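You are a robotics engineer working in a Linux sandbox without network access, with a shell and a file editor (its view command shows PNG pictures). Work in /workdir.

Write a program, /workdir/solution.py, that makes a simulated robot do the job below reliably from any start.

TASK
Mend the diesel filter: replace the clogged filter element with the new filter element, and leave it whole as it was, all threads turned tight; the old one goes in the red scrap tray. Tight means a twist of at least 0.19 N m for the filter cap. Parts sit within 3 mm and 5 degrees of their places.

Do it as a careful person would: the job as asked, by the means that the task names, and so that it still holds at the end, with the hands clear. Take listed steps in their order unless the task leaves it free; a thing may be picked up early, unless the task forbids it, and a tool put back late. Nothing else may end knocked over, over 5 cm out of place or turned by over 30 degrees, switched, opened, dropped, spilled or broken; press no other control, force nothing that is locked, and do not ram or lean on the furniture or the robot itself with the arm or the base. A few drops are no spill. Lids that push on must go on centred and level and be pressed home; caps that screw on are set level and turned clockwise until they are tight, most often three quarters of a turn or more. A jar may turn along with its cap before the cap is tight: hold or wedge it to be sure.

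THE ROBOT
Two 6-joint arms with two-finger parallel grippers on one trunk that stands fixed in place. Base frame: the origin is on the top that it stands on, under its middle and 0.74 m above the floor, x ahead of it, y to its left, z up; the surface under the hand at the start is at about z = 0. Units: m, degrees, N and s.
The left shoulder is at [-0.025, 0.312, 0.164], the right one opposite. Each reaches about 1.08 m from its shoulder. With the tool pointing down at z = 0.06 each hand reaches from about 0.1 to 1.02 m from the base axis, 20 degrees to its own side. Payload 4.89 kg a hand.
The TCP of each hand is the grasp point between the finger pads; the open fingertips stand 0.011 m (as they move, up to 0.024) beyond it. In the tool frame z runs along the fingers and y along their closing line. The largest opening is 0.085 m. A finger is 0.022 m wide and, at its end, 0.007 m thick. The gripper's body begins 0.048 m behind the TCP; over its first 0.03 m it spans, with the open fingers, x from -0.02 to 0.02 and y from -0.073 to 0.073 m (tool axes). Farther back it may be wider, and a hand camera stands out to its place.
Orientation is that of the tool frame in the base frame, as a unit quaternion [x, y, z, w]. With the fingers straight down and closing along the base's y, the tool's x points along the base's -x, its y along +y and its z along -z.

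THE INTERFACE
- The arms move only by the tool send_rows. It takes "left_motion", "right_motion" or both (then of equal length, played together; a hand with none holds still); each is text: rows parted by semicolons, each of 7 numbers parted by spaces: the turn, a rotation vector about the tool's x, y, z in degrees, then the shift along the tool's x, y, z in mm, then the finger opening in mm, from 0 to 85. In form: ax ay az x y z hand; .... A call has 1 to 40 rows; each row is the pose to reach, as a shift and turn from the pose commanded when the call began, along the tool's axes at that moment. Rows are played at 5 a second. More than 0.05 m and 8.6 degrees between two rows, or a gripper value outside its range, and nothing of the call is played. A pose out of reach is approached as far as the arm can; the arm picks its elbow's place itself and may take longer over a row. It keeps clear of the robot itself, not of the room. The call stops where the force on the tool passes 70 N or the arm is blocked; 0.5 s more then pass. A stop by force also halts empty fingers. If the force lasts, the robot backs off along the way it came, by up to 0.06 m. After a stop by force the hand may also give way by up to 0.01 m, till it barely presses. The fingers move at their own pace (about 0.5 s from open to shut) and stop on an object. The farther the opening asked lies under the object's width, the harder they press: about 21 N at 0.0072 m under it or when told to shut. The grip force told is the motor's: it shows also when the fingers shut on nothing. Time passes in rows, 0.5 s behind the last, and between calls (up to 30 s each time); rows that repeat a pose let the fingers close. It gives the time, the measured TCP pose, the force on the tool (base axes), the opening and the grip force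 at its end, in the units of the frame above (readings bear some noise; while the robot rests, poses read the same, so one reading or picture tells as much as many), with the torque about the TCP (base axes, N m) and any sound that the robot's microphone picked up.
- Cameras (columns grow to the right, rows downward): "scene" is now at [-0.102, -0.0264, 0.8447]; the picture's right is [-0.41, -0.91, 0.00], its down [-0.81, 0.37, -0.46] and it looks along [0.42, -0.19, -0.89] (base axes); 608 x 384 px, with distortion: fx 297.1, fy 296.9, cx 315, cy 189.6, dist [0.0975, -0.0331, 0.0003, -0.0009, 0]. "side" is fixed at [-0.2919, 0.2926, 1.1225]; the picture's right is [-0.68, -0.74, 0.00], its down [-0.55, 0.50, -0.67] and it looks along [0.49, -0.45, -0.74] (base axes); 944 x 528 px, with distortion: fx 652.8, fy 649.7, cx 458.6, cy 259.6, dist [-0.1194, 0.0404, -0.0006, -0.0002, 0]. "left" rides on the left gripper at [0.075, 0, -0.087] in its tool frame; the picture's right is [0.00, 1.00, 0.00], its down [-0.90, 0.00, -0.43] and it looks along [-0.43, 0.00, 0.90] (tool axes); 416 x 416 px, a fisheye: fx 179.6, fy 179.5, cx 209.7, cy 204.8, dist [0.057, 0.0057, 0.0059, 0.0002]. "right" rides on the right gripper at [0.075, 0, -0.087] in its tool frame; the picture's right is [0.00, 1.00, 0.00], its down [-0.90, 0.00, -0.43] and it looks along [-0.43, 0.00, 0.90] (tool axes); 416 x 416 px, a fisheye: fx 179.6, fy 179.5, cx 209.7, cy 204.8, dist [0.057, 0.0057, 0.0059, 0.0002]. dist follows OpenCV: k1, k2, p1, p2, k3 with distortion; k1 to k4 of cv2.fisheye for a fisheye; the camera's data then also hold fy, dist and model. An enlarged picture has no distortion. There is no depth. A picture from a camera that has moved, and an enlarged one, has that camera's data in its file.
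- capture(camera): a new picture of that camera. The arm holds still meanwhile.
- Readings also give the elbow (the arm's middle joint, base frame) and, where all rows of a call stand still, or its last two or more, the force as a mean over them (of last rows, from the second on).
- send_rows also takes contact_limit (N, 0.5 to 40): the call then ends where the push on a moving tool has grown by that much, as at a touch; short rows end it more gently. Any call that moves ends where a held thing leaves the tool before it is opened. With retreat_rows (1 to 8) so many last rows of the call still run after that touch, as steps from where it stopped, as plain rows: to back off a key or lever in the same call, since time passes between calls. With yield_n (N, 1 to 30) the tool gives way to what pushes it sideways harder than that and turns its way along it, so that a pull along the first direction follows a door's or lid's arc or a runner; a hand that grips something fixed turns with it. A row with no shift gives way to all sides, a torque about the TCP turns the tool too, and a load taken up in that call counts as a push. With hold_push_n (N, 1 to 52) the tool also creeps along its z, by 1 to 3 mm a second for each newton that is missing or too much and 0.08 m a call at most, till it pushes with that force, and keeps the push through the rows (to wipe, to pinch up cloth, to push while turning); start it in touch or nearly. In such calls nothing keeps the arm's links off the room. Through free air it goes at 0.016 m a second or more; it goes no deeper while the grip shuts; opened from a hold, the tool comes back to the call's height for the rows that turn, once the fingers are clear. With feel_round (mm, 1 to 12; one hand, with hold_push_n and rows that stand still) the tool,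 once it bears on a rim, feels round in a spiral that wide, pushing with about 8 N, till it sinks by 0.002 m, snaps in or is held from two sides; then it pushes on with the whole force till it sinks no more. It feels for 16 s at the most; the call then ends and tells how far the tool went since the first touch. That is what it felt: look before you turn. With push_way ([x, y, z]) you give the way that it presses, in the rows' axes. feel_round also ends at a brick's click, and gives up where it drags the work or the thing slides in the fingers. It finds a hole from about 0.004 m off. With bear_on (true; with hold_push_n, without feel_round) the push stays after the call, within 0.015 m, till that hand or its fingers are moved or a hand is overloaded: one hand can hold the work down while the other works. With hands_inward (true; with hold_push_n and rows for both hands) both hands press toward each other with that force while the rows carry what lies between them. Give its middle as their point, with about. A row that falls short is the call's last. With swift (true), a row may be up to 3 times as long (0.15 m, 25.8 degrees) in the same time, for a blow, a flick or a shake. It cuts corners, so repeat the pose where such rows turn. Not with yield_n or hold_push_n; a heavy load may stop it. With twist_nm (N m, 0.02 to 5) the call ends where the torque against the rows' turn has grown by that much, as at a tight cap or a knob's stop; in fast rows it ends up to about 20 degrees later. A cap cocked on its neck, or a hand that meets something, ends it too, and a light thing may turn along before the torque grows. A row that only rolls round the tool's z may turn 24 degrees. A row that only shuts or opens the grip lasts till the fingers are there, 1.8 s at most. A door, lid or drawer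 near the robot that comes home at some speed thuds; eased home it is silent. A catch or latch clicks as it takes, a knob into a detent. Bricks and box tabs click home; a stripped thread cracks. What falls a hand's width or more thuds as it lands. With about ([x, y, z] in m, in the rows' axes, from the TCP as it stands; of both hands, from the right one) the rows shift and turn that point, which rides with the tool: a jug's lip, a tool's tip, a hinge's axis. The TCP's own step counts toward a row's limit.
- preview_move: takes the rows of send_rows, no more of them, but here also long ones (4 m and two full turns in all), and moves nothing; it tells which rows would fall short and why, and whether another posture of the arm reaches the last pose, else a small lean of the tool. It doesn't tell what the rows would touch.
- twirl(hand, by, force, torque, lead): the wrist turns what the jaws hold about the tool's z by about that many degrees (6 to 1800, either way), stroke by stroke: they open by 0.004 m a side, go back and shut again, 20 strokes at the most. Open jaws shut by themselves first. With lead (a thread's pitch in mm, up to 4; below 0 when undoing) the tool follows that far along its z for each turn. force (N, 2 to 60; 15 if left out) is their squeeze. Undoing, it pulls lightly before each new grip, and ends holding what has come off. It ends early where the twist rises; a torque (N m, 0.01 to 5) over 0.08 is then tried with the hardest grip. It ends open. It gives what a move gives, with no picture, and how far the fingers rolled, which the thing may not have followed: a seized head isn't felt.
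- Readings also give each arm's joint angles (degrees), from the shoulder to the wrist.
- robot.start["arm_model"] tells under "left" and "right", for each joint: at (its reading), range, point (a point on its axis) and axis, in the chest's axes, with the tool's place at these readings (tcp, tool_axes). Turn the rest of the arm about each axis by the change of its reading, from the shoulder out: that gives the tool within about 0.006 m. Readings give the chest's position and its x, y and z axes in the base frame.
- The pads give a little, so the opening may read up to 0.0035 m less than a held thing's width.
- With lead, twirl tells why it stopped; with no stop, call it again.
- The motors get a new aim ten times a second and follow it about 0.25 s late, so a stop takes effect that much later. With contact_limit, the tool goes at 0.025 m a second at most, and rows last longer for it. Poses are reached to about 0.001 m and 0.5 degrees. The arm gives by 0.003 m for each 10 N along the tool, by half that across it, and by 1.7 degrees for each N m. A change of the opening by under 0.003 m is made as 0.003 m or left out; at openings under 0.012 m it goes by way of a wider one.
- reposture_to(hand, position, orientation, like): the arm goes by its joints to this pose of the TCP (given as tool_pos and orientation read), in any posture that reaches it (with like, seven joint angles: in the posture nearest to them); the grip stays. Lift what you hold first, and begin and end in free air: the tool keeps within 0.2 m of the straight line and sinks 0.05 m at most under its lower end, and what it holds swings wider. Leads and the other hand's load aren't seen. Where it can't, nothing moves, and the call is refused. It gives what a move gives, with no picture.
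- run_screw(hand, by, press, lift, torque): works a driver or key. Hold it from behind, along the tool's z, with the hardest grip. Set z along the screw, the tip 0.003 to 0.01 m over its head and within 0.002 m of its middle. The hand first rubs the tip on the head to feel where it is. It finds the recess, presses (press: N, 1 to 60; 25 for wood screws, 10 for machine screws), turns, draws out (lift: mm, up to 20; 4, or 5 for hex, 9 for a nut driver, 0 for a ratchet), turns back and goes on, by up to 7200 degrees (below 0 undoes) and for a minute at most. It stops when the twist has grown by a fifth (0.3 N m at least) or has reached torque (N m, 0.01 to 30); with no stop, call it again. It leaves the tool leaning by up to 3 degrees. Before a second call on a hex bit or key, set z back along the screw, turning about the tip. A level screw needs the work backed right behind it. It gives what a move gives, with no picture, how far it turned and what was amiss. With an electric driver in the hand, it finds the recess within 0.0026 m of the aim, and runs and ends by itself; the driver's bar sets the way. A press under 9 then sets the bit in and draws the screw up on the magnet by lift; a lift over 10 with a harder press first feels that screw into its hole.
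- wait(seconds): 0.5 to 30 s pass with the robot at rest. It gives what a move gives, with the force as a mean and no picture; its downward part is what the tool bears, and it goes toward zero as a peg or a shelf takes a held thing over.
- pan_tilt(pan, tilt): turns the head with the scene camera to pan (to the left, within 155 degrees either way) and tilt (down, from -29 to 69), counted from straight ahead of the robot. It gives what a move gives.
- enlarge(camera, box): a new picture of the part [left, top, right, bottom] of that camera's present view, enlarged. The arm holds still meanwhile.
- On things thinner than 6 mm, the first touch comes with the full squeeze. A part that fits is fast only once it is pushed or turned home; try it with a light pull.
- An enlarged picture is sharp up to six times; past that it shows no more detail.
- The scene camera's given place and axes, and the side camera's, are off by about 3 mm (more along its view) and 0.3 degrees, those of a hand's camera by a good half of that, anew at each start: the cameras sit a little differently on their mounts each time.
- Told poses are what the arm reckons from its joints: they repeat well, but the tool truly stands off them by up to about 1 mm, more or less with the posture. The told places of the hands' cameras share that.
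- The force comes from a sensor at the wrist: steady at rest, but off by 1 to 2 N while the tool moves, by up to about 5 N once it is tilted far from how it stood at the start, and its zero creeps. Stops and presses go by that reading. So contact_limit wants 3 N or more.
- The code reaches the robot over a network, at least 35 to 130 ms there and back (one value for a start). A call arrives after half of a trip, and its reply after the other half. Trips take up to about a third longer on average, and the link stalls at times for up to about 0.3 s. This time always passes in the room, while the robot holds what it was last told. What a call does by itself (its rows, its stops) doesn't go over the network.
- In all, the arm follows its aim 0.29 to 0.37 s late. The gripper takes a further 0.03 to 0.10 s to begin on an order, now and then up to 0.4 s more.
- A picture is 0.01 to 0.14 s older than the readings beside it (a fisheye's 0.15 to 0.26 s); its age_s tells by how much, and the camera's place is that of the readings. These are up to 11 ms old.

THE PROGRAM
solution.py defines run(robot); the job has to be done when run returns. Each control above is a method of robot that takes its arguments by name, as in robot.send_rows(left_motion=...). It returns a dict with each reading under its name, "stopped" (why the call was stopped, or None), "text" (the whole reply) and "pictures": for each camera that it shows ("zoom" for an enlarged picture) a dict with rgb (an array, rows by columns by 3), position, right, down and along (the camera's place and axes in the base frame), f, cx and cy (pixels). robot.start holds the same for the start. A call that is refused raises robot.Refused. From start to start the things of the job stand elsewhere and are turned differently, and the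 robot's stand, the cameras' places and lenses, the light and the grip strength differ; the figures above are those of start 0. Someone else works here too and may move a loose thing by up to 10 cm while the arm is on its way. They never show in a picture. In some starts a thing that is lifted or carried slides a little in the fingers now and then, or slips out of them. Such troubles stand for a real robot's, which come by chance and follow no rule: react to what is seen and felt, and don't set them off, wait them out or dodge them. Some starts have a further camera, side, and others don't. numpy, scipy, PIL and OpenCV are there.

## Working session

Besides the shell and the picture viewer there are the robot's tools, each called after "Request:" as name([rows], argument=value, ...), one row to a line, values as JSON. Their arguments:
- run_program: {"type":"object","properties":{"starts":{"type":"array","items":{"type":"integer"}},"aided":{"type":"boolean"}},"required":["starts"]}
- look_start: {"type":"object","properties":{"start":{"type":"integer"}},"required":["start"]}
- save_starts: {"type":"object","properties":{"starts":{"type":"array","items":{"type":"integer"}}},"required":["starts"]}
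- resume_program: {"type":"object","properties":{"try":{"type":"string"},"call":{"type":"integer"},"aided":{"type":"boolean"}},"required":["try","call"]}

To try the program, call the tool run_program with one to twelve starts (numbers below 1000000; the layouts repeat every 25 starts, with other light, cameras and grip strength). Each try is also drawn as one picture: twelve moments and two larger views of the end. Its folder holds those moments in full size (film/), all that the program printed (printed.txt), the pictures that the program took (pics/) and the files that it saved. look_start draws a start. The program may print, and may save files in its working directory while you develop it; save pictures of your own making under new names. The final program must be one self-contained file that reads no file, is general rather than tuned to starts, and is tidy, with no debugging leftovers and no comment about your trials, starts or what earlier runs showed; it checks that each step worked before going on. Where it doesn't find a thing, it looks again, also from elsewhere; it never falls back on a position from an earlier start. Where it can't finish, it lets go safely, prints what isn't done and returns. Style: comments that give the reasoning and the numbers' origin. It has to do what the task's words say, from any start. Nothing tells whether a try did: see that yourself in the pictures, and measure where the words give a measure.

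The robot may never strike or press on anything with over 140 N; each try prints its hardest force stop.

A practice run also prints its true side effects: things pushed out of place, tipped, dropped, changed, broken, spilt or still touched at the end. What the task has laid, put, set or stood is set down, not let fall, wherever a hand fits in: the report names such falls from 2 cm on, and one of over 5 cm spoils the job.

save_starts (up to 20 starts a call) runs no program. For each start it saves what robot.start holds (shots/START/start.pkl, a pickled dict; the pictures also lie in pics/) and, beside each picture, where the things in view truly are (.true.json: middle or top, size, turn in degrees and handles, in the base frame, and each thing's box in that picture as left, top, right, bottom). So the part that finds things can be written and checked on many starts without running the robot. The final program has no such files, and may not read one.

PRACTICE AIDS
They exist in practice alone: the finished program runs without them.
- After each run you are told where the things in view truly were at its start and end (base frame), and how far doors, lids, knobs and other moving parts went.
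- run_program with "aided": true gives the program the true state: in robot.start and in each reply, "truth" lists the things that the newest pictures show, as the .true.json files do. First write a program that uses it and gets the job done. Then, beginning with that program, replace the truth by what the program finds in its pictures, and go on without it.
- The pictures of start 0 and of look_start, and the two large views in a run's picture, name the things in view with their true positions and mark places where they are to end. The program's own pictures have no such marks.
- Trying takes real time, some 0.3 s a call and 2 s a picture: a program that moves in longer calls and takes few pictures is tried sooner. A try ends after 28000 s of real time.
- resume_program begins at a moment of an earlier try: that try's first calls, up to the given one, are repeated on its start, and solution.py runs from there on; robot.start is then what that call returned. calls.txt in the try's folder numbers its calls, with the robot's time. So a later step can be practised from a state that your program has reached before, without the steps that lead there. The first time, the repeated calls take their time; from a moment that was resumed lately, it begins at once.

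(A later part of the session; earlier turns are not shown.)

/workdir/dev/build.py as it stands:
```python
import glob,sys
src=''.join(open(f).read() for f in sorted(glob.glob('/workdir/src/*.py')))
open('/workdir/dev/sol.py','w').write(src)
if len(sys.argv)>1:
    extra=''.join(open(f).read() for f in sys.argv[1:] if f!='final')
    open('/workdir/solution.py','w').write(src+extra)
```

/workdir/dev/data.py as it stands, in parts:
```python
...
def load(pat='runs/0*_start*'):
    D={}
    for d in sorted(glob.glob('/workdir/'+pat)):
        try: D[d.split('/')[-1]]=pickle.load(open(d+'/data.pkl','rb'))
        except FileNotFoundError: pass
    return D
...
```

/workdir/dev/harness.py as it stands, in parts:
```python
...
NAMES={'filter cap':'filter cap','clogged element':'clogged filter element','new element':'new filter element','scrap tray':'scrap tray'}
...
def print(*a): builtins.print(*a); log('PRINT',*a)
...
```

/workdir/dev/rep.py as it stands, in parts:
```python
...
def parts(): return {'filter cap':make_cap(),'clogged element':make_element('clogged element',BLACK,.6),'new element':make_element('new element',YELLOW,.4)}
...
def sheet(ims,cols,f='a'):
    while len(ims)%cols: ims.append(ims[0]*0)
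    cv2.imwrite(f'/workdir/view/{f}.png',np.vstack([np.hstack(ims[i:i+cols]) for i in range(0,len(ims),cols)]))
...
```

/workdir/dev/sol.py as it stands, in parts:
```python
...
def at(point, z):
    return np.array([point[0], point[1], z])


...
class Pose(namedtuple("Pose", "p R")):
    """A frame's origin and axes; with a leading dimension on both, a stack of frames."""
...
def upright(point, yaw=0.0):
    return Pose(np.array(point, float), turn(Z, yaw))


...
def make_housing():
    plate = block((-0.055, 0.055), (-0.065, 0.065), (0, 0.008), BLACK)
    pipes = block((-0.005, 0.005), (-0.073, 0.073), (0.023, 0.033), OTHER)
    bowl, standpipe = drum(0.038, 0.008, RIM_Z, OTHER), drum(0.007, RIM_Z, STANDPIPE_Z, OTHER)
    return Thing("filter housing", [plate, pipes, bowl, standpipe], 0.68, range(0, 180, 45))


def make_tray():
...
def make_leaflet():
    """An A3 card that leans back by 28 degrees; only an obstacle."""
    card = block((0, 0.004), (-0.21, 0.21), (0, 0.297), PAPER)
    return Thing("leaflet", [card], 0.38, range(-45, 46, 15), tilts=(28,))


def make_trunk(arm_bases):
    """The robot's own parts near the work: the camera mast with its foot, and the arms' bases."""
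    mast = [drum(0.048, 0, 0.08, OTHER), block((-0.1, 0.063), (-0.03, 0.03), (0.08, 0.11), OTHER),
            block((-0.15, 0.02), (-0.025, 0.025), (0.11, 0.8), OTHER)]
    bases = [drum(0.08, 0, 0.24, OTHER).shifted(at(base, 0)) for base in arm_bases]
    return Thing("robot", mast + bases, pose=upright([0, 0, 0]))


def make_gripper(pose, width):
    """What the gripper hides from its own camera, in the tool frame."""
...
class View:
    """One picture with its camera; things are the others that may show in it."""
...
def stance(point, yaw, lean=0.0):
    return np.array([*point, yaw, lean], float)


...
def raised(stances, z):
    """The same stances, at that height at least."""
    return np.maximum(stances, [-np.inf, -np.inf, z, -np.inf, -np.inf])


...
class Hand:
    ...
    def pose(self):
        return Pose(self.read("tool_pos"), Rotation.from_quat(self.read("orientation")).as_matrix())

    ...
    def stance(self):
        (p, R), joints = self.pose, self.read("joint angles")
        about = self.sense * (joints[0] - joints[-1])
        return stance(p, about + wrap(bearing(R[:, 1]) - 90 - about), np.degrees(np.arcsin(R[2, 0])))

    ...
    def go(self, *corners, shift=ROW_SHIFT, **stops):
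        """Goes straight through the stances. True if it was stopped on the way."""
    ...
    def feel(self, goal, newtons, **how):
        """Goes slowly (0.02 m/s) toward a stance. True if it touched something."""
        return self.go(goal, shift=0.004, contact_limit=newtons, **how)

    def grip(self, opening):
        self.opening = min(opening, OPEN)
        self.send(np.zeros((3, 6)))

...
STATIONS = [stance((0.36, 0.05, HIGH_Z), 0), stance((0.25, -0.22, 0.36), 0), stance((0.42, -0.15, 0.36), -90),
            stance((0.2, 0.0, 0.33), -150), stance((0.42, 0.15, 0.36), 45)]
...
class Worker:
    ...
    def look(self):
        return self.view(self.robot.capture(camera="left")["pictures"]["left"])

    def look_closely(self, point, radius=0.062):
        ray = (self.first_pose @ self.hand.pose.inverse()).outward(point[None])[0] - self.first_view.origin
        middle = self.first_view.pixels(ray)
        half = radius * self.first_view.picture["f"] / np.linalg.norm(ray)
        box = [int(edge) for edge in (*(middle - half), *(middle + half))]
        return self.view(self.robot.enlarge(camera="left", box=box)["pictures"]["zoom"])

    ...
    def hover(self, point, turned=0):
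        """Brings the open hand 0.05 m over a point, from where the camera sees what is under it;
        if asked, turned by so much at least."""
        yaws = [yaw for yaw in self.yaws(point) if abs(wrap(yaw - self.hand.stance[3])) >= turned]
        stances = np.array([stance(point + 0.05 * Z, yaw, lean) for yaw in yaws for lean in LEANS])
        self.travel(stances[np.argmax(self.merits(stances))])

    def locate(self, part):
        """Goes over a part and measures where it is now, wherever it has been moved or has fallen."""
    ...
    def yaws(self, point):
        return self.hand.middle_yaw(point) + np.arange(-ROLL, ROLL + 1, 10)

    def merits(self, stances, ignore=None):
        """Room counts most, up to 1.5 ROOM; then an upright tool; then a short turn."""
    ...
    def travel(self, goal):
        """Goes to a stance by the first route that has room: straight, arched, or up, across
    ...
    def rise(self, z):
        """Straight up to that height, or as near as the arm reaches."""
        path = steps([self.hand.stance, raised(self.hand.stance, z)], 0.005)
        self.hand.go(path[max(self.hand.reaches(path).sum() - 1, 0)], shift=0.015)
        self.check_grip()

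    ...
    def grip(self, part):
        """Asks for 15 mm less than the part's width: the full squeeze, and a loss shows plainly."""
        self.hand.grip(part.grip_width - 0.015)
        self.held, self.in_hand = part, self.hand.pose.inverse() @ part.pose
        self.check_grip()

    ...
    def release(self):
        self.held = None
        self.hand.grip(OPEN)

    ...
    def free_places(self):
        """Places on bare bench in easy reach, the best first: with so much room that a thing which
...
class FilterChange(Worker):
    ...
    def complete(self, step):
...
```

View /workdir/view/a.png

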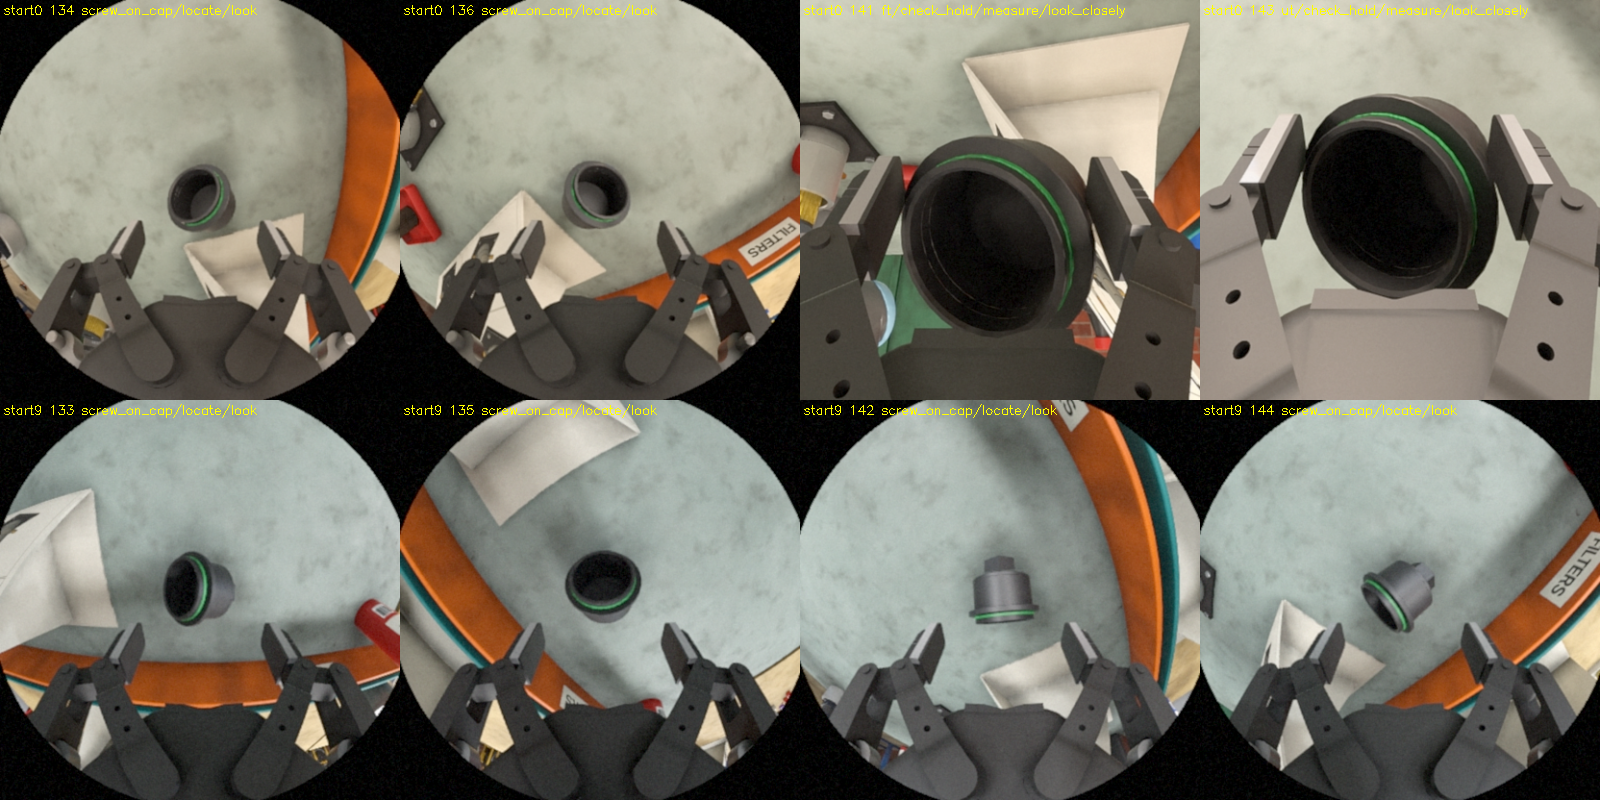

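View /workdir/runs/023_start9/film.png

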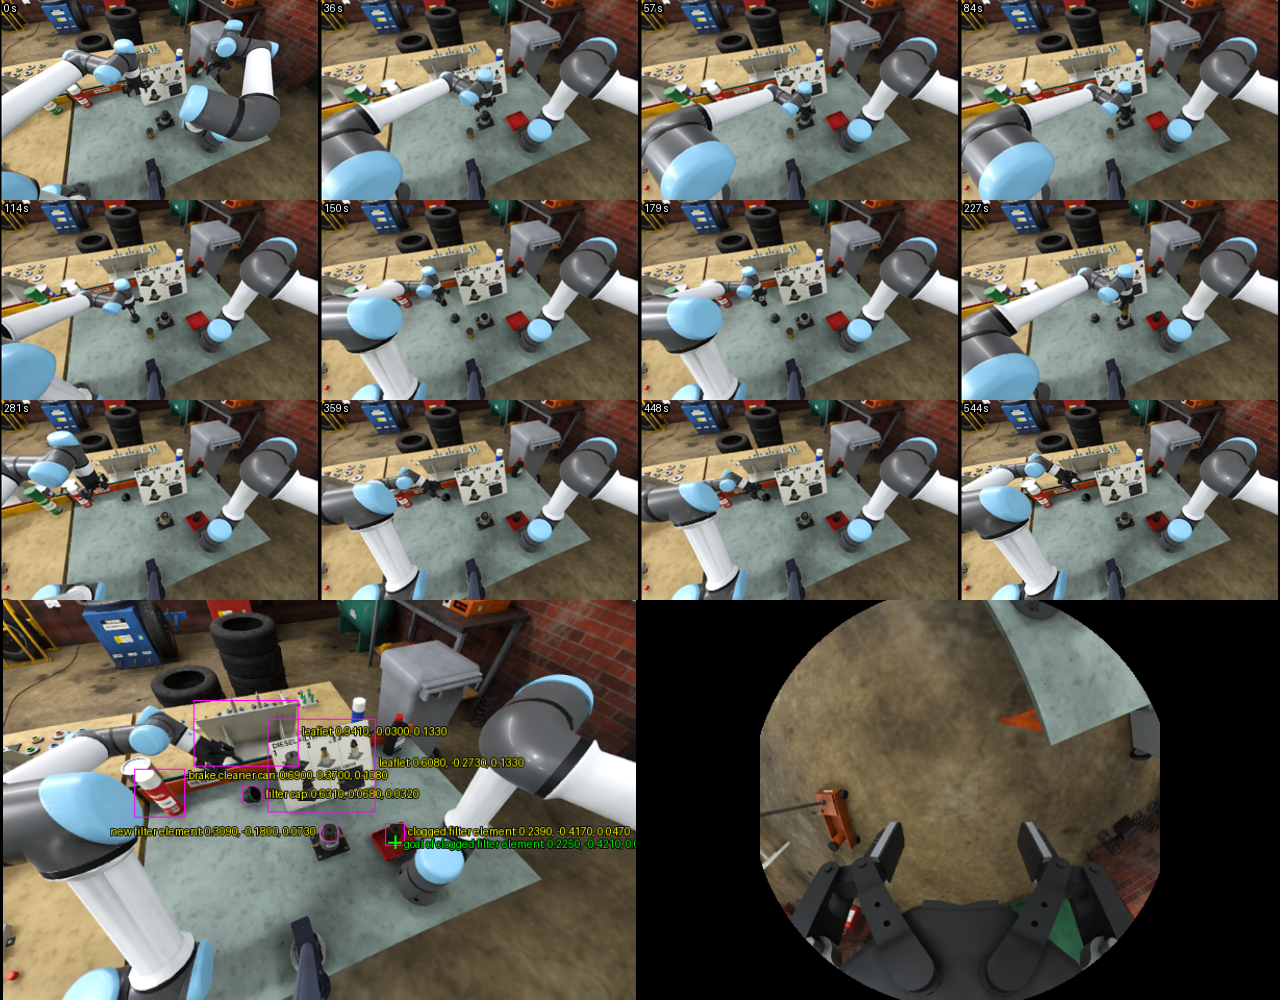

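```bash
cd /workdir && sed -n '58,62p' runs/023_start9/calls.txt | cut -c1-300; grep -n "scrap_old_element/put" runs/023_start9/log.txt | cut -c1-170; cat > dev/x4.py <<'EOF'

def _run(robot):
    job=FilterChange(robot); h=job.hand
    rng=np.random.default_rng(int(robot.start['pictures']['left']['rgb'].sum())%100000)
    for s in (job.clear_right_arm,job.find_everything,job.take_off_cap): job.complete(s)
    OUT=[]
    def shoot(part):
        robot.wait(seconds=8); job.travel(STATIONS[0]); job.look()
        for k in range(3):
            try:
                c=np.array(TRUTH[NAMES[part.name]]['centre']); part.pose=upright(at(c,0))
                job.hover(at(c,part.size[2]),turned=100*(k>0)); v=job.look(); c=np.array(TRUTH[NAMES[part.name]]['centre'])
                z=job.look_closely(c+[*rng.uniform(-.006,.006,2),0])
                OUT.append(dict(name=part.name,wide=v.picture,zoom=z.picture,t=TRUTH[NAMES[part.name]],tool=tuple(h.pose),shift=job.camera_shift,
                    poses={t.name:tuple(t.pose) for t in job.things if t.pose}))
            except (Unfinished,Mishap) as e: print(e)
        print(part.name,TRUTH[NAMES[part.name]])
    def tumble(part,height):
        job.locate(part)
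        p=part.pose.p+(0.038 if part is job.cap else 0.055)*Z
        S=np.array([stance(p,y,-45) for y in job.yaws(p)]); g=S[np.argmax(job.merits(S,ignore=part))]
        job.travel(raised(g,0.12)); h.feel(g,6); job.grip(part); job.rise(0.18)
        q=at(job.free_places()[0],0.05+height)
        S=np.array([stance(q,y,60 if part is job.cap else 45) for y in job.yaws(q)]); m=job.merits(S); g=S[rng.choice(np.flatnonzero(m>m.max()-0.003))]
        job.travel(raised(g,0.15)); g[4]+=rng.uniform(0,10)*(part is job.cap); h.go(g); job.release(); job.rise(0.2)
    try:
        for part,height in ((job.cap,rng.choice([0,0.02,0.06])),(job.new,0)):
            try: tumble(part,height)
            except (Unfinished,Mishap) as e: print(e); job.release(); job.rise(0.2)
            shoot(part)
    finally: pickle.dump(OUT,open('fallen.pkl','wb'))
EOF
python3 dev/build.py dev/harness.py dev/x4.py
```

```text
58 133.2 s send_rows
59 133.2 s capture
60 135.4 s send_rows
61 140.2 s send_rows
62 140.3 s enlarge
70:60 scrap_old_element/put/carry_over/travel/go t 135.4 [0.2365, -0.4235, 0.1499] yaw 61 lean 0.7 j7 129.8 F [0.3, 0.2, -1.1] M 0.02 w 0.0498  
98:85 scrap_old_element/put/carry_over/travel/go t 191.8 [0.2391, -0.4172, 0.1412] yaw -149 lean 0.6 j7 -79.8 F [0.9, 0.0, -1.0] M 0.02 w 0.0502  
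99:      EDGE scrap_old_element/put/check_hold/measure/best_of/<genexpr> | clogged element 0.75 [ 0.2395 -0.4168  0.1026] tilt 0.4 err [-0.5  0.2  0.6] true tilt 0 1.0s
100:      EDGE scrap_old_element/put/check_hold/measure/best_of/<genexpr> | clogged element 0.75 [ 0.2395 -0.4168  0.1026] tilt 0.3 err [-0.5  0.2  0.6] true tilt 0 1.0s
101:87 scrap_old_element/put/travel/go t 195.1 [0.2374, -0.4166, 0.1264] yaw -149 lean 0.2 j7 -79.7 F [0.5, 0.3, -0.9] M 0.0 w 0.0502  
102:88 scrap_old_element/put/feel/go t 198.3 [0.2391, -0.4174, 0.0858] yaw -149 lean 0.1 j7 -80.1 F [0.7, 0.1, 1.2] M 0.0 w 0.0502 stopped in row 13 (left hand): the forc
103:89 scrap_old_element/put/release/grip t 199.8 [0.2391, -0.4174, 0.0858] yaw -149 lean 0.1 j7 -80.1 F [0.3, 0.1, 0.5] M 0.01 w 0.0851  
104:90 scrap_old_element/put/rise/go t 201.6 [0.2391, -0.4175, 0.1391] yaw -149 lean 0.1 j7 -80.1 F [0.5, 0.4, -0.2] M 0.0 w 0.0851  
```

Request:
run_program(starts=[0,1,2,3,4,6,7,8,10,11,14,36], aided=true)

```text
start 0: the program ran to its end; ended at 210 s after 96 calls; force stops 0; side effects: none; picture: runs/024_start0/film.png
truly, at the start (base frame, m): new filter element middle [0.268, -0.026, 0.043], turned 129.0 degrees; filter cap middle [0.21, -0.18, 0.111], turned -90.0 degrees; red scrap tray top [0.311, -0.354, 0.004], turned -108.0 degrees; sealed diesel additive bottle middle [0.6, -0.68, 0.11], turned -70.0 degrees; leaflet middle [0.534, -0.264, 0.133], turned -83.0 degrees; silicone can middle [0.78, -0.55, 0.108], turned 69.0 degrees; scrap tray middle [0.311, -0.354, 0.013], turned -108.0 degrees
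truly, at the end (base frame, m): new filter element middle [0.523, 0.078, 0.025], turned 169.0 degrees; filter cap middle [0.339, 0.12, 0.033], turned -47.0 degrees; clogged filter element middle [0.21, -0.18, 0.073], turned -90.0 degrees; red scrap tray top [0.311, -0.354, 0.004], turned -108.0 degrees; brake cleaner can middle [0.59, 0.37, 0.108], turned -112.0 degrees; leaflet middle [0.534, -0.264, 0.133], turned -83.0 degrees; leaflet middle [0.841, -0.03, 0.133], turned 90.0 degrees
filter cap {'name': 'filter cap', 'centre': [0.339, 0.12, 0.033], 'size': [0.074, 0.074, 0.067], 'yaw': -47.0, 'tilt': 105, 'foot_top_z': [-0.019, 0.085]}
new element {'name': 'new filter element', 'centre': [0.523, 0.078, 0.025], 'size': [0.05, 0.05, 0.085], 'yaw': 169.0, 'tilt': 90, 'foot_top_z': [-0.01, 0.06]}

start 1: the program ran to its end; ended at 222 s after 99 calls; force stops 0; side effects: none; picture: runs/024_start1/film.png
truly, at the start (base frame, m): new filter element middle [0.249, 0.074, 0.043], turned -17.0 degrees; filter cap middle [0.31, -0.08, 0.111], turned -90.0 degrees; red scrap tray top [0.424, -0.291, 0.004], turned -100.0 degrees; leaflet middle [0.617, -0.003, 0.133], turned -88.0 degrees; scrap tray middle [0.424, -0.291, 0.013], turned -100.0 degrees; sealed diesel additive bottle middle [0.7, -0.58, 0.11], turned -70.0 degrees; silicone can middle [0.88, -0.45, 0.108], turned 69.0 degrees
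truly, at the end (base frame, m): new filter element middle [0.316, 0.165, 0.025], turned -113.0 degrees; filter cap middle [0.526, 0.257, 0.032], turned 170.0 degrees; clogged filter element middle [0.31, -0.08, 0.073], turned -90.0 degrees; red scrap tray top [0.424, -0.291, 0.004], turned -100.0 degrees; leaflet middle [0.617, -0.003, 0.133], turned -88.0 degrees
filter cap {'name': 'filter cap', 'centre': [0.526, 0.257, 0.032], 'size': [0.074, 0.074, 0.067], 'yaw': 170.0, 'tilt': 126, 'foot_top_z': [-0.029, 0.093]}
new element {'name': 'new filter element', 'centre': [0.316, 0.165, 0.025], 'size': [0.05, 0.05, 0.085], 'yaw': -113.0, 'tilt': 90, 'foot_top_z': [-0.004, 0.054]}

start 2: the program ran to its end; ended at 208 s after 96 calls; force stops 0; side effects: none; picture: runs/024_start2/film.png
truly, at the start (base frame, m): new filter element middle [0.227, -0.024, 0.043], turned -21.0 degrees; filter cap middle [0.31, -0.18, 0.111], turned -90.0 degrees; red scrap tray top [0.301, -0.402, 0.004], turned -58.0 degrees; leaflet middle [0.588, -0.252, 0.133], turned -71.0 degrees; scrap tray middle [0.301, -0.402, 0.013], turned -58.0 degrees; sealed diesel additive bottle middle [0.7, -0.68, 0.11], turned -70.0 degrees
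truly, at the end (base frame, m): new filter element middle [0.421, 0.067, 0.025], turned -59.0 degrees; filter cap middle [0.221, 0.11, 0.034], turned -113.0 degrees; clogged filter element middle [0.31, -0.18, 0.073], turned -90.0 degrees; red scrap tray top [0.301, -0.402, 0.004], turned -58.0 degrees; leaflet middle [0.588, -0.252, 0.133], turned -71.0 degrees; brake cleaner can middle [0.69, 0.37, 0.108], turned -112.0 degrees
filter cap {'name': 'filter cap', 'centre': [0.221, 0.11, 0.034], 'size': [0.074, 0.074, 0.067], 'yaw': -113.0, 'tilt': 0, 'foot_top_z': [0.0, 0.067]}
new element {'name': 'new filter element', 'centre': [0.421, 0.067, 0.025], 'size': [0.05, 0.05, 0.085], 'yaw': -59.0, 'tilt': 90, 'foot_top_z': [-0.004, 0.055]}

start 3: the program ran to its end; ended at 214 s after 96 calls; force stops 0; side effects: none; picture: runs/024_start3/film.png
truly, at the start (base frame, m): new filter element middle [0.248, -0.046, 0.043], turned -21.0 degrees; filter cap middle [0.31, -0.18, 0.111], turned -90.0 degrees; red scrap tray top [0.392, -0.386, 0.004], turned -111.0 degrees; leaflet middle [0.604, -0.23, 0.133], turned -88.0 degrees; sealed diesel additive bottle middle [0.7, -0.68, 0.11], turned -70.0 degrees; scrap tray middle [0.392, -0.386, 0.013], turned -111.0 degrees
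truly, at the end (base frame, m): new filter element middle [0.369, 0.205, 0.025], turned 117.0 degrees; filter cap middle [0.378, 0.028, 0.032], turned -49.0 degrees; clogged filter element middle [0.31, -0.18, 0.073], turned -90.0 degrees; red scrap tray top [0.392, -0.386, 0.004], turned -111.0 degrees; brake cleaner can middle [0.69, 0.37, 0.108], turned -112.0 degrees
filter cap {'name': 'filter cap', 'centre': [0.378, 0.028, 0.032], 'size': [0.074, 0.074, 0.067], 'yaw': -49.0, 'tilt': 126, 'foot_top_z': [-0.029, 0.093]}
new element {'name': 'new filter element', 'centre': [0.369, 0.205, 0.025], 'size': [0.05, 0.05, 0.085], 'yaw': 117.0, 'tilt': 90, 'foot_top_z': [-0.005, 0.055]}

start 4: the program ran to its end; ended at 211 s after 96 calls; force stops 0; side effects: none; picture: runs/024_start4/film.png
truly, at the start (base frame, m): new filter element middle [0.237, 0.093, 0.043], turned -14.0 degrees; filter cap middle [0.31, -0.18, 0.111], turned -90.0 degrees; red scrap tray top [0.336, -0.394, 0.004], turned -56.0 degrees; scrap tray middle [0.336, -0.394, 0.013], turned -56.0 degrees; leaflet middle [0.556, -0.277, 0.133], turned -86.0 degrees; sealed diesel additive bottle middle [0.7, -0.68, 0.11], turned -70.0 degrees
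truly, at the end (base frame, m): new filter element middle [0.435, 0.283, 0.025], turned 176.0 degrees; filter cap middle [0.389, 0.098, 0.032], turned 20.0 degrees; clogged filter element middle [0.31, -0.18, 0.073], turned -90.0 degrees; red scrap tray top [0.336, -0.394, 0.004], turned -56.0 degrees; brake cleaner can middle [0.69, 0.37, 0.108], turned -112.0 degrees
filter cap {'name': 'filter cap', 'centre': [0.389, 0.098, 0.032], 'size': [0.074, 0.074, 0.067], 'yaw': 20.0, 'tilt': 126, 'foot_top_z': [-0.029, 0.093]}
new element {'name': 'new filter element', 'centre': [0.435, 0.283, 0.025], 'size': [0.05, 0.05, 0.085], 'yaw': 176.0, 'tilt': 90, 'foot_top_z': [-0.001, 0.051]}

start 6: the program ran to its end; ended at 225 s after 98 calls; force stops 0; side effects: none; picture: runs/024_start6/film.png
truly, at the start (base frame, m): new filter element middle [0.159, -0.069, 0.043], turned -126.0 degrees; filter cap middle [0.26, -0.13, 0.111], turned -90.0 degrees; red scrap tray top [0.331, -0.33, 0.004], turned -78.0 degrees; sealed diesel additive bottle middle [0.65, -0.63, 0.11], turned -70.0 degrees; leaflet middle [0.565, -0.252, 0.133], turned -80.0 degrees; scrap tray middle [0.331, -0.33, 0.013], turned -78.0 degrees
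truly, at the end (base frame, m): new filter element middle [0.523, 0.11, 0.025], turned -38.0 degrees; filter cap middle [0.352, 0.093, 0.034], turned -112.0 degrees; clogged filter element middle [0.26, -0.13, 0.073], turned -90.0 degrees; red scrap tray top [0.331, -0.33, 0.004], turned -78.0 degrees; brake cleaner can middle [0.64, 0.42, 0.108], turned -112.0 degrees; leaflet middle [0.565, -0.252, 0.133], turned -80.0 degrees; leaflet middle [0.891, 0.02, 0.133], turned 90.0 degrees
filter cap {'name': 'filter cap', 'centre': [0.352, 0.093, 0.034], 'size': [0.074, 0.074, 0.067], 'yaw': -112.0, 'tilt': 180, 'foot_top_z': [0.0, 0.067]}
new element {'name': 'new filter element', 'centre': [0.523, 0.11, 0.025], 'size': [0.05, 0.05, 0.085], 'yaw': -38.0, 'tilt': 90, 'foot_top_z': [-0.008, 0.058]}

start 7: the program ran to its end; ended at 210 s after 96 calls; force stops 0; side effects: none; picture: runs/024_start7/film.png
truly, at the start (base frame, m): new filter element middle [0.222, -0.002, 0.043], turned 50.0 degrees; filter cap middle [0.21, -0.18, 0.111], turned -90.0 degrees; red scrap tray top [0.305, -0.368, 0.004], turned -69.0 degrees; scrap tray middle [0.305, -0.368, 0.013], turned -69.0 degrees; leaflet middle [0.529, -0.262, 0.133], turned -84.0 degrees; leaflet middle [0.841, -0.03, 0.133], turned 90.0 degrees; sealed diesel additive bottle middle [0.6, -0.68, 0.11], turned -70.0 degrees
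truly, at the end (base frame, m): new filter element middle [0.404, 0.253, 0.025], turned 22.0 degrees; filter cap middle [0.428, 0.052, 0.033], turned 172.0 degrees; clogged filter element middle [0.21, -0.18, 0.073], turned -90.0 degrees; red scrap tray top [0.305, -0.368, 0.004], turned -69.0 degrees; brake cleaner can middle [0.59, 0.37, 0.108], turned -112.0 degrees
filter cap {'name': 'filter cap', 'centre': [0.428, 0.052, 0.033], 'size': [0.074, 0.074, 0.067], 'yaw': 172.0, 'tilt': 101, 'foot_top_z': [-0.023, 0.088]}
new element {'name': 'new filter element', 'centre': [0.404, 0.253, 0.025], 'size': [0.05, 0.05, 0.085], 'yaw': 22.0, 'tilt': 90, 'foot_top_z': [-0.005, 0.055]}

start 8: the program ran to its end; ended at 214 s after 96 calls; force stops 0; side effects: none; picture: runs/024_start8/film.png
truly, at the start (base frame, m): new filter element middle [0.237, -0.046, 0.043], turned 90.0 degrees; filter cap middle [0.31, -0.18, 0.111], turned -90.0 degrees; red scrap tray top [0.359, -0.363, 0.004], turned -103.0 degrees; leaflet middle [0.605, -0.224, 0.133], turned -83.0 degrees; sealed diesel additive bottle middle [0.7, -0.68, 0.11], turned -70.0 degrees; scrap tray middle [0.359, -0.363, 0.013], turned -103.0 degrees; silicone can middle [0.88, -0.55, 0.108], turned 69.0 degrees
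truly, at the end (base frame, m): new filter element middle [0.465, 0.222, 0.025], turned 40.0 degrees; filter cap middle [0.337, 0.092, 0.033], turned -90.0 degrees; clogged filter element middle [0.31, -0.18, 0.073], turned -90.0 degrees; red scrap tray top [0.359, -0.363, 0.004], turned -103.0 degrees; brake cleaner can middle [0.69, 0.37, 0.108], turned -112.0 degrees
filter cap {'name': 'filter cap', 'centre': [0.337, 0.092, 0.033], 'size': [0.074, 0.074, 0.067], 'yaw': -90.0, 'tilt': 101, 'foot_top_z': [-0.02, 0.085]}
new element {'name': 'new filter element', 'centre': [0.465, 0.222, 0.025], 'size': [0.05, 0.05, 0.085], 'yaw': 40.0, 'tilt': 90, 'foot_top_z': [-0.009, 0.059]}

start 10: the program ran to its end; ended at 214 s after 96 calls; force stops 0; side effects: none; picture: runs/024_start10/film.png
truly, at the start (base frame, m): new filter element middle [0.381, 0.193, 0.043], turned 125.0 degrees; filter cap middle [0.31, -0.08, 0.111], turned -90.0 degrees; red scrap tray top [0.347, -0.271, 0.004], turned -124.0 degrees; leaflet middle [0.624, -0.068, 0.133], turned -97.0 degrees; scrap tray middle [0.347, -0.271, 0.013], turned -124.0 degrees; brake cleaner can middle [0.69, 0.47, 0.108], turned -112.0 degrees
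truly, at the end (base frame, m): new filter element middle [0.457, 0.271, 0.025], turned 87.0 degrees; filter cap middle [0.523, 0.063, 0.032], turned -39.0 degrees; clogged filter element middle [0.31, -0.08, 0.073], turned -90.0 degrees; red scrap tray top [0.347, -0.271, 0.004], turned -124.0 degrees; brake cleaner can middle [0.69, 0.47, 0.108], turned -112.0 degrees; leaflet middle [0.624, -0.068, 0.133], turned -98.0 degrees
filter cap {'name': 'filter cap', 'centre': [0.523, 0.063, 0.032], 'size': [0.074, 0.074, 0.067], 'yaw': -39.0, 'tilt': 100, 'foot_top_z': [-0.016, 0.08]}
new element {'name': 'new filter element', 'centre': [0.457, 0.271, 0.025], 'size': [0.05, 0.05, 0.085], 'yaw': 87.0, 'tilt': 90, 'foot_top_z': [-0.003, 0.053]}

start 11: the program ran to its end; ended at 224 s after 96 calls; force stops 0; side effects: none; picture: runs/024_start11/film.png
truly, at the start (base frame, m): new filter element middle [0.421, -0.157, 0.043], turned -161.0 degrees; filter cap middle [0.31, -0.18, 0.111], turned -90.0 degrees; red scrap tray top [0.314, -0.381, 0.004], turned -73.0 degrees; scrap tray middle [0.314, -0.381, 0.013], turned -73.0 degrees; leaflet middle [0.602, -0.243, 0.133], turned -98.0 degrees; sealed diesel additive bottle middle [0.7, -0.68, 0.11], turned -70.0 degrees
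truly, at the end (base frame, m): new filter element middle [0.518, 0.113, 0.025], turned -69.0 degrees; filter cap middle [0.352, 0.036, 0.032], turned -87.0 degrees; clogged filter element middle [0.31, -0.18, 0.073], turned -90.0 degrees; red scrap tray top [0.314, -0.381, 0.004], turned -73.0 degrees; brake cleaner can middle [0.69, 0.37, 0.108], turned -112.0 degrees; leaflet middle [0.602, -0.243, 0.133], turned -98.0 degrees
filter cap {'name': 'filter cap', 'centre': [0.352, 0.036, 0.032], 'size': [0.074, 0.074, 0.067], 'yaw': -87.0, 'tilt': 126, 'foot_top_z': [-0.029, 0.093]}
new element {'name': 'new filter element', 'centre': [0.518, 0.113, 0.025], 'size': [0.05, 0.05, 0.085], 'yaw': -69.0, 'tilt': 90, 'foot_top_z': [-0.01, 0.06]}

start 14: the program ran to its end; ended at 218 s after 95 calls; force stops 0; side effects: none; picture: runs/024_start14/film.png
truly, at the start (base frame, m): new filter element middle [0.298, -0.009, 0.043], turned 109.0 degrees; filter cap middle [0.31, -0.18, 0.111], turned -90.0 degrees; red scrap tray top [0.168, -0.27, 0.004], turned -65.0 degrees; sealed diesel additive bottle middle [0.7, -0.68, 0.11], turned -70.0 degrees; leaflet middle [0.526, -0.269, 0.133], turned -99.0 degrees; silicone can middle [0.88, -0.55, 0.108], turned 69.0 degrees
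truly, at the end (base frame, m): new filter element middle [0.214, 0.001, 0.025], turned 135.0 degrees; filter cap middle [0.446, 0.08, 0.032], turned -150.0 degrees; clogged filter element middle [0.31, -0.18, 0.073], turned -90.0 degrees; red scrap tray top [0.168, -0.27, 0.004], turned -65.0 degrees; scrap tray middle [0.168, -0.27, 0.013], turned -65.0 degrees; leaflet middle [0.526, -0.269, 0.133], turned -99.0 degrees
filter cap {'name': 'filter cap', 'centre': [0.446, 0.08, 0.032], 'size': [0.074, 0.074, 0.067], 'yaw': -150.0, 'tilt': 126, 'foot_top_z': [-0.029, 0.093]}
the new element is not in the fingers
new element {'name': 'new filter element', 'centre': [0.214, 0.001, 0.025], 'size': [0.05, 0.05, 0.085], 'yaw': 135.0, 'tilt': 90, 'foot_top_z': [-0.01, 0.06]}

start 36: the program ran to its end; ended at 215 s after 97 calls; force stops 0; side effects: none; picture: runs/024_start36/film.png
truly, at the start (base frame, m): new filter element middle [0.421, -0.157, 0.043], turned -161.0 degrees; filter cap middle [0.31, -0.18, 0.111], turned -90.0 degrees; red scrap tray top [0.314, -0.381, 0.004], turned -73.0 degrees; scrap tray middle [0.314, -0.381, 0.013], turned -73.0 degrees; leaflet middle [0.602, -0.243, 0.133], turned -98.0 degrees; sealed diesel additive bottle middle [0.7, -0.68, 0.11], turned -70.0 degrees
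truly, at the end (base frame, m): new filter element middle [0.457, 0.101, 0.025], turned -84.0 degrees; filter cap middle [0.309, -0.025, 0.032], turned -92.0 degrees; clogged filter element middle [0.31, -0.18, 0.073], turned -90.0 degrees; red scrap tray top [0.314, -0.381, 0.004], turned -73.0 degrees; brake cleaner can middle [0.69, 0.37, 0.108], turned -112.0 degrees; leaflet middle [0.602, -0.243, 0.133], turned -98.0 degrees
filter cap {'name': 'filter cap', 'centre': [0.309, -0.025, 0.032], 'size': [0.074, 0.074, 0.067], 'yaw': -92.0, 'tilt': 126, 'foot_top_z': [-0.029, 0.093]}
new element {'name': 'new filter element', 'centre': [0.457, 0.101, 0.025], 'size': [0.05, 0.05, 0.085], 'yaw': -84.0, 'tilt': 90, 'foot_top_z': [-0.01, 0.06]}
```

```bash
cd /workdir/dev && cat > f1.py <<'EOF'
from rep import *
R=[]
for f in sorted(glob.glob('../runs/024_*/fallen.pkl')):
    for r in pickle.load(open(f,'rb')): r['run']=f.split('/')[2]; R.append(r)
def views(r):
    T=Pose(*r['tool']); th=parts(); things=[make_housing(),make_tray(),make_leaflet(),make_trunk([(0.06,0.42),(0.06,-0.42)]),*th.values()]
    for t in things: t.pose=Pose(*r['poses'][t.name]) if t.name in r['poses'] else None
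    things.append(make_gripper(T,0.085))
    return [View(r[k],T.R@r['shift'],things) for k in ('wide','zoom')]+[th[r['name']]]
if __name__=='__main__':
    ims=[cv2.resize((255*(r['zoom']['rgb'][...,::-1]/255.)**.6).astype(np.uint8),(330,330),interpolation=cv2.INTER_AREA) for r in R if r['name']=='filter cap']
    sheet(ims[:30],6)
EOF
python3 f1.py
```

```text
(no output)
```

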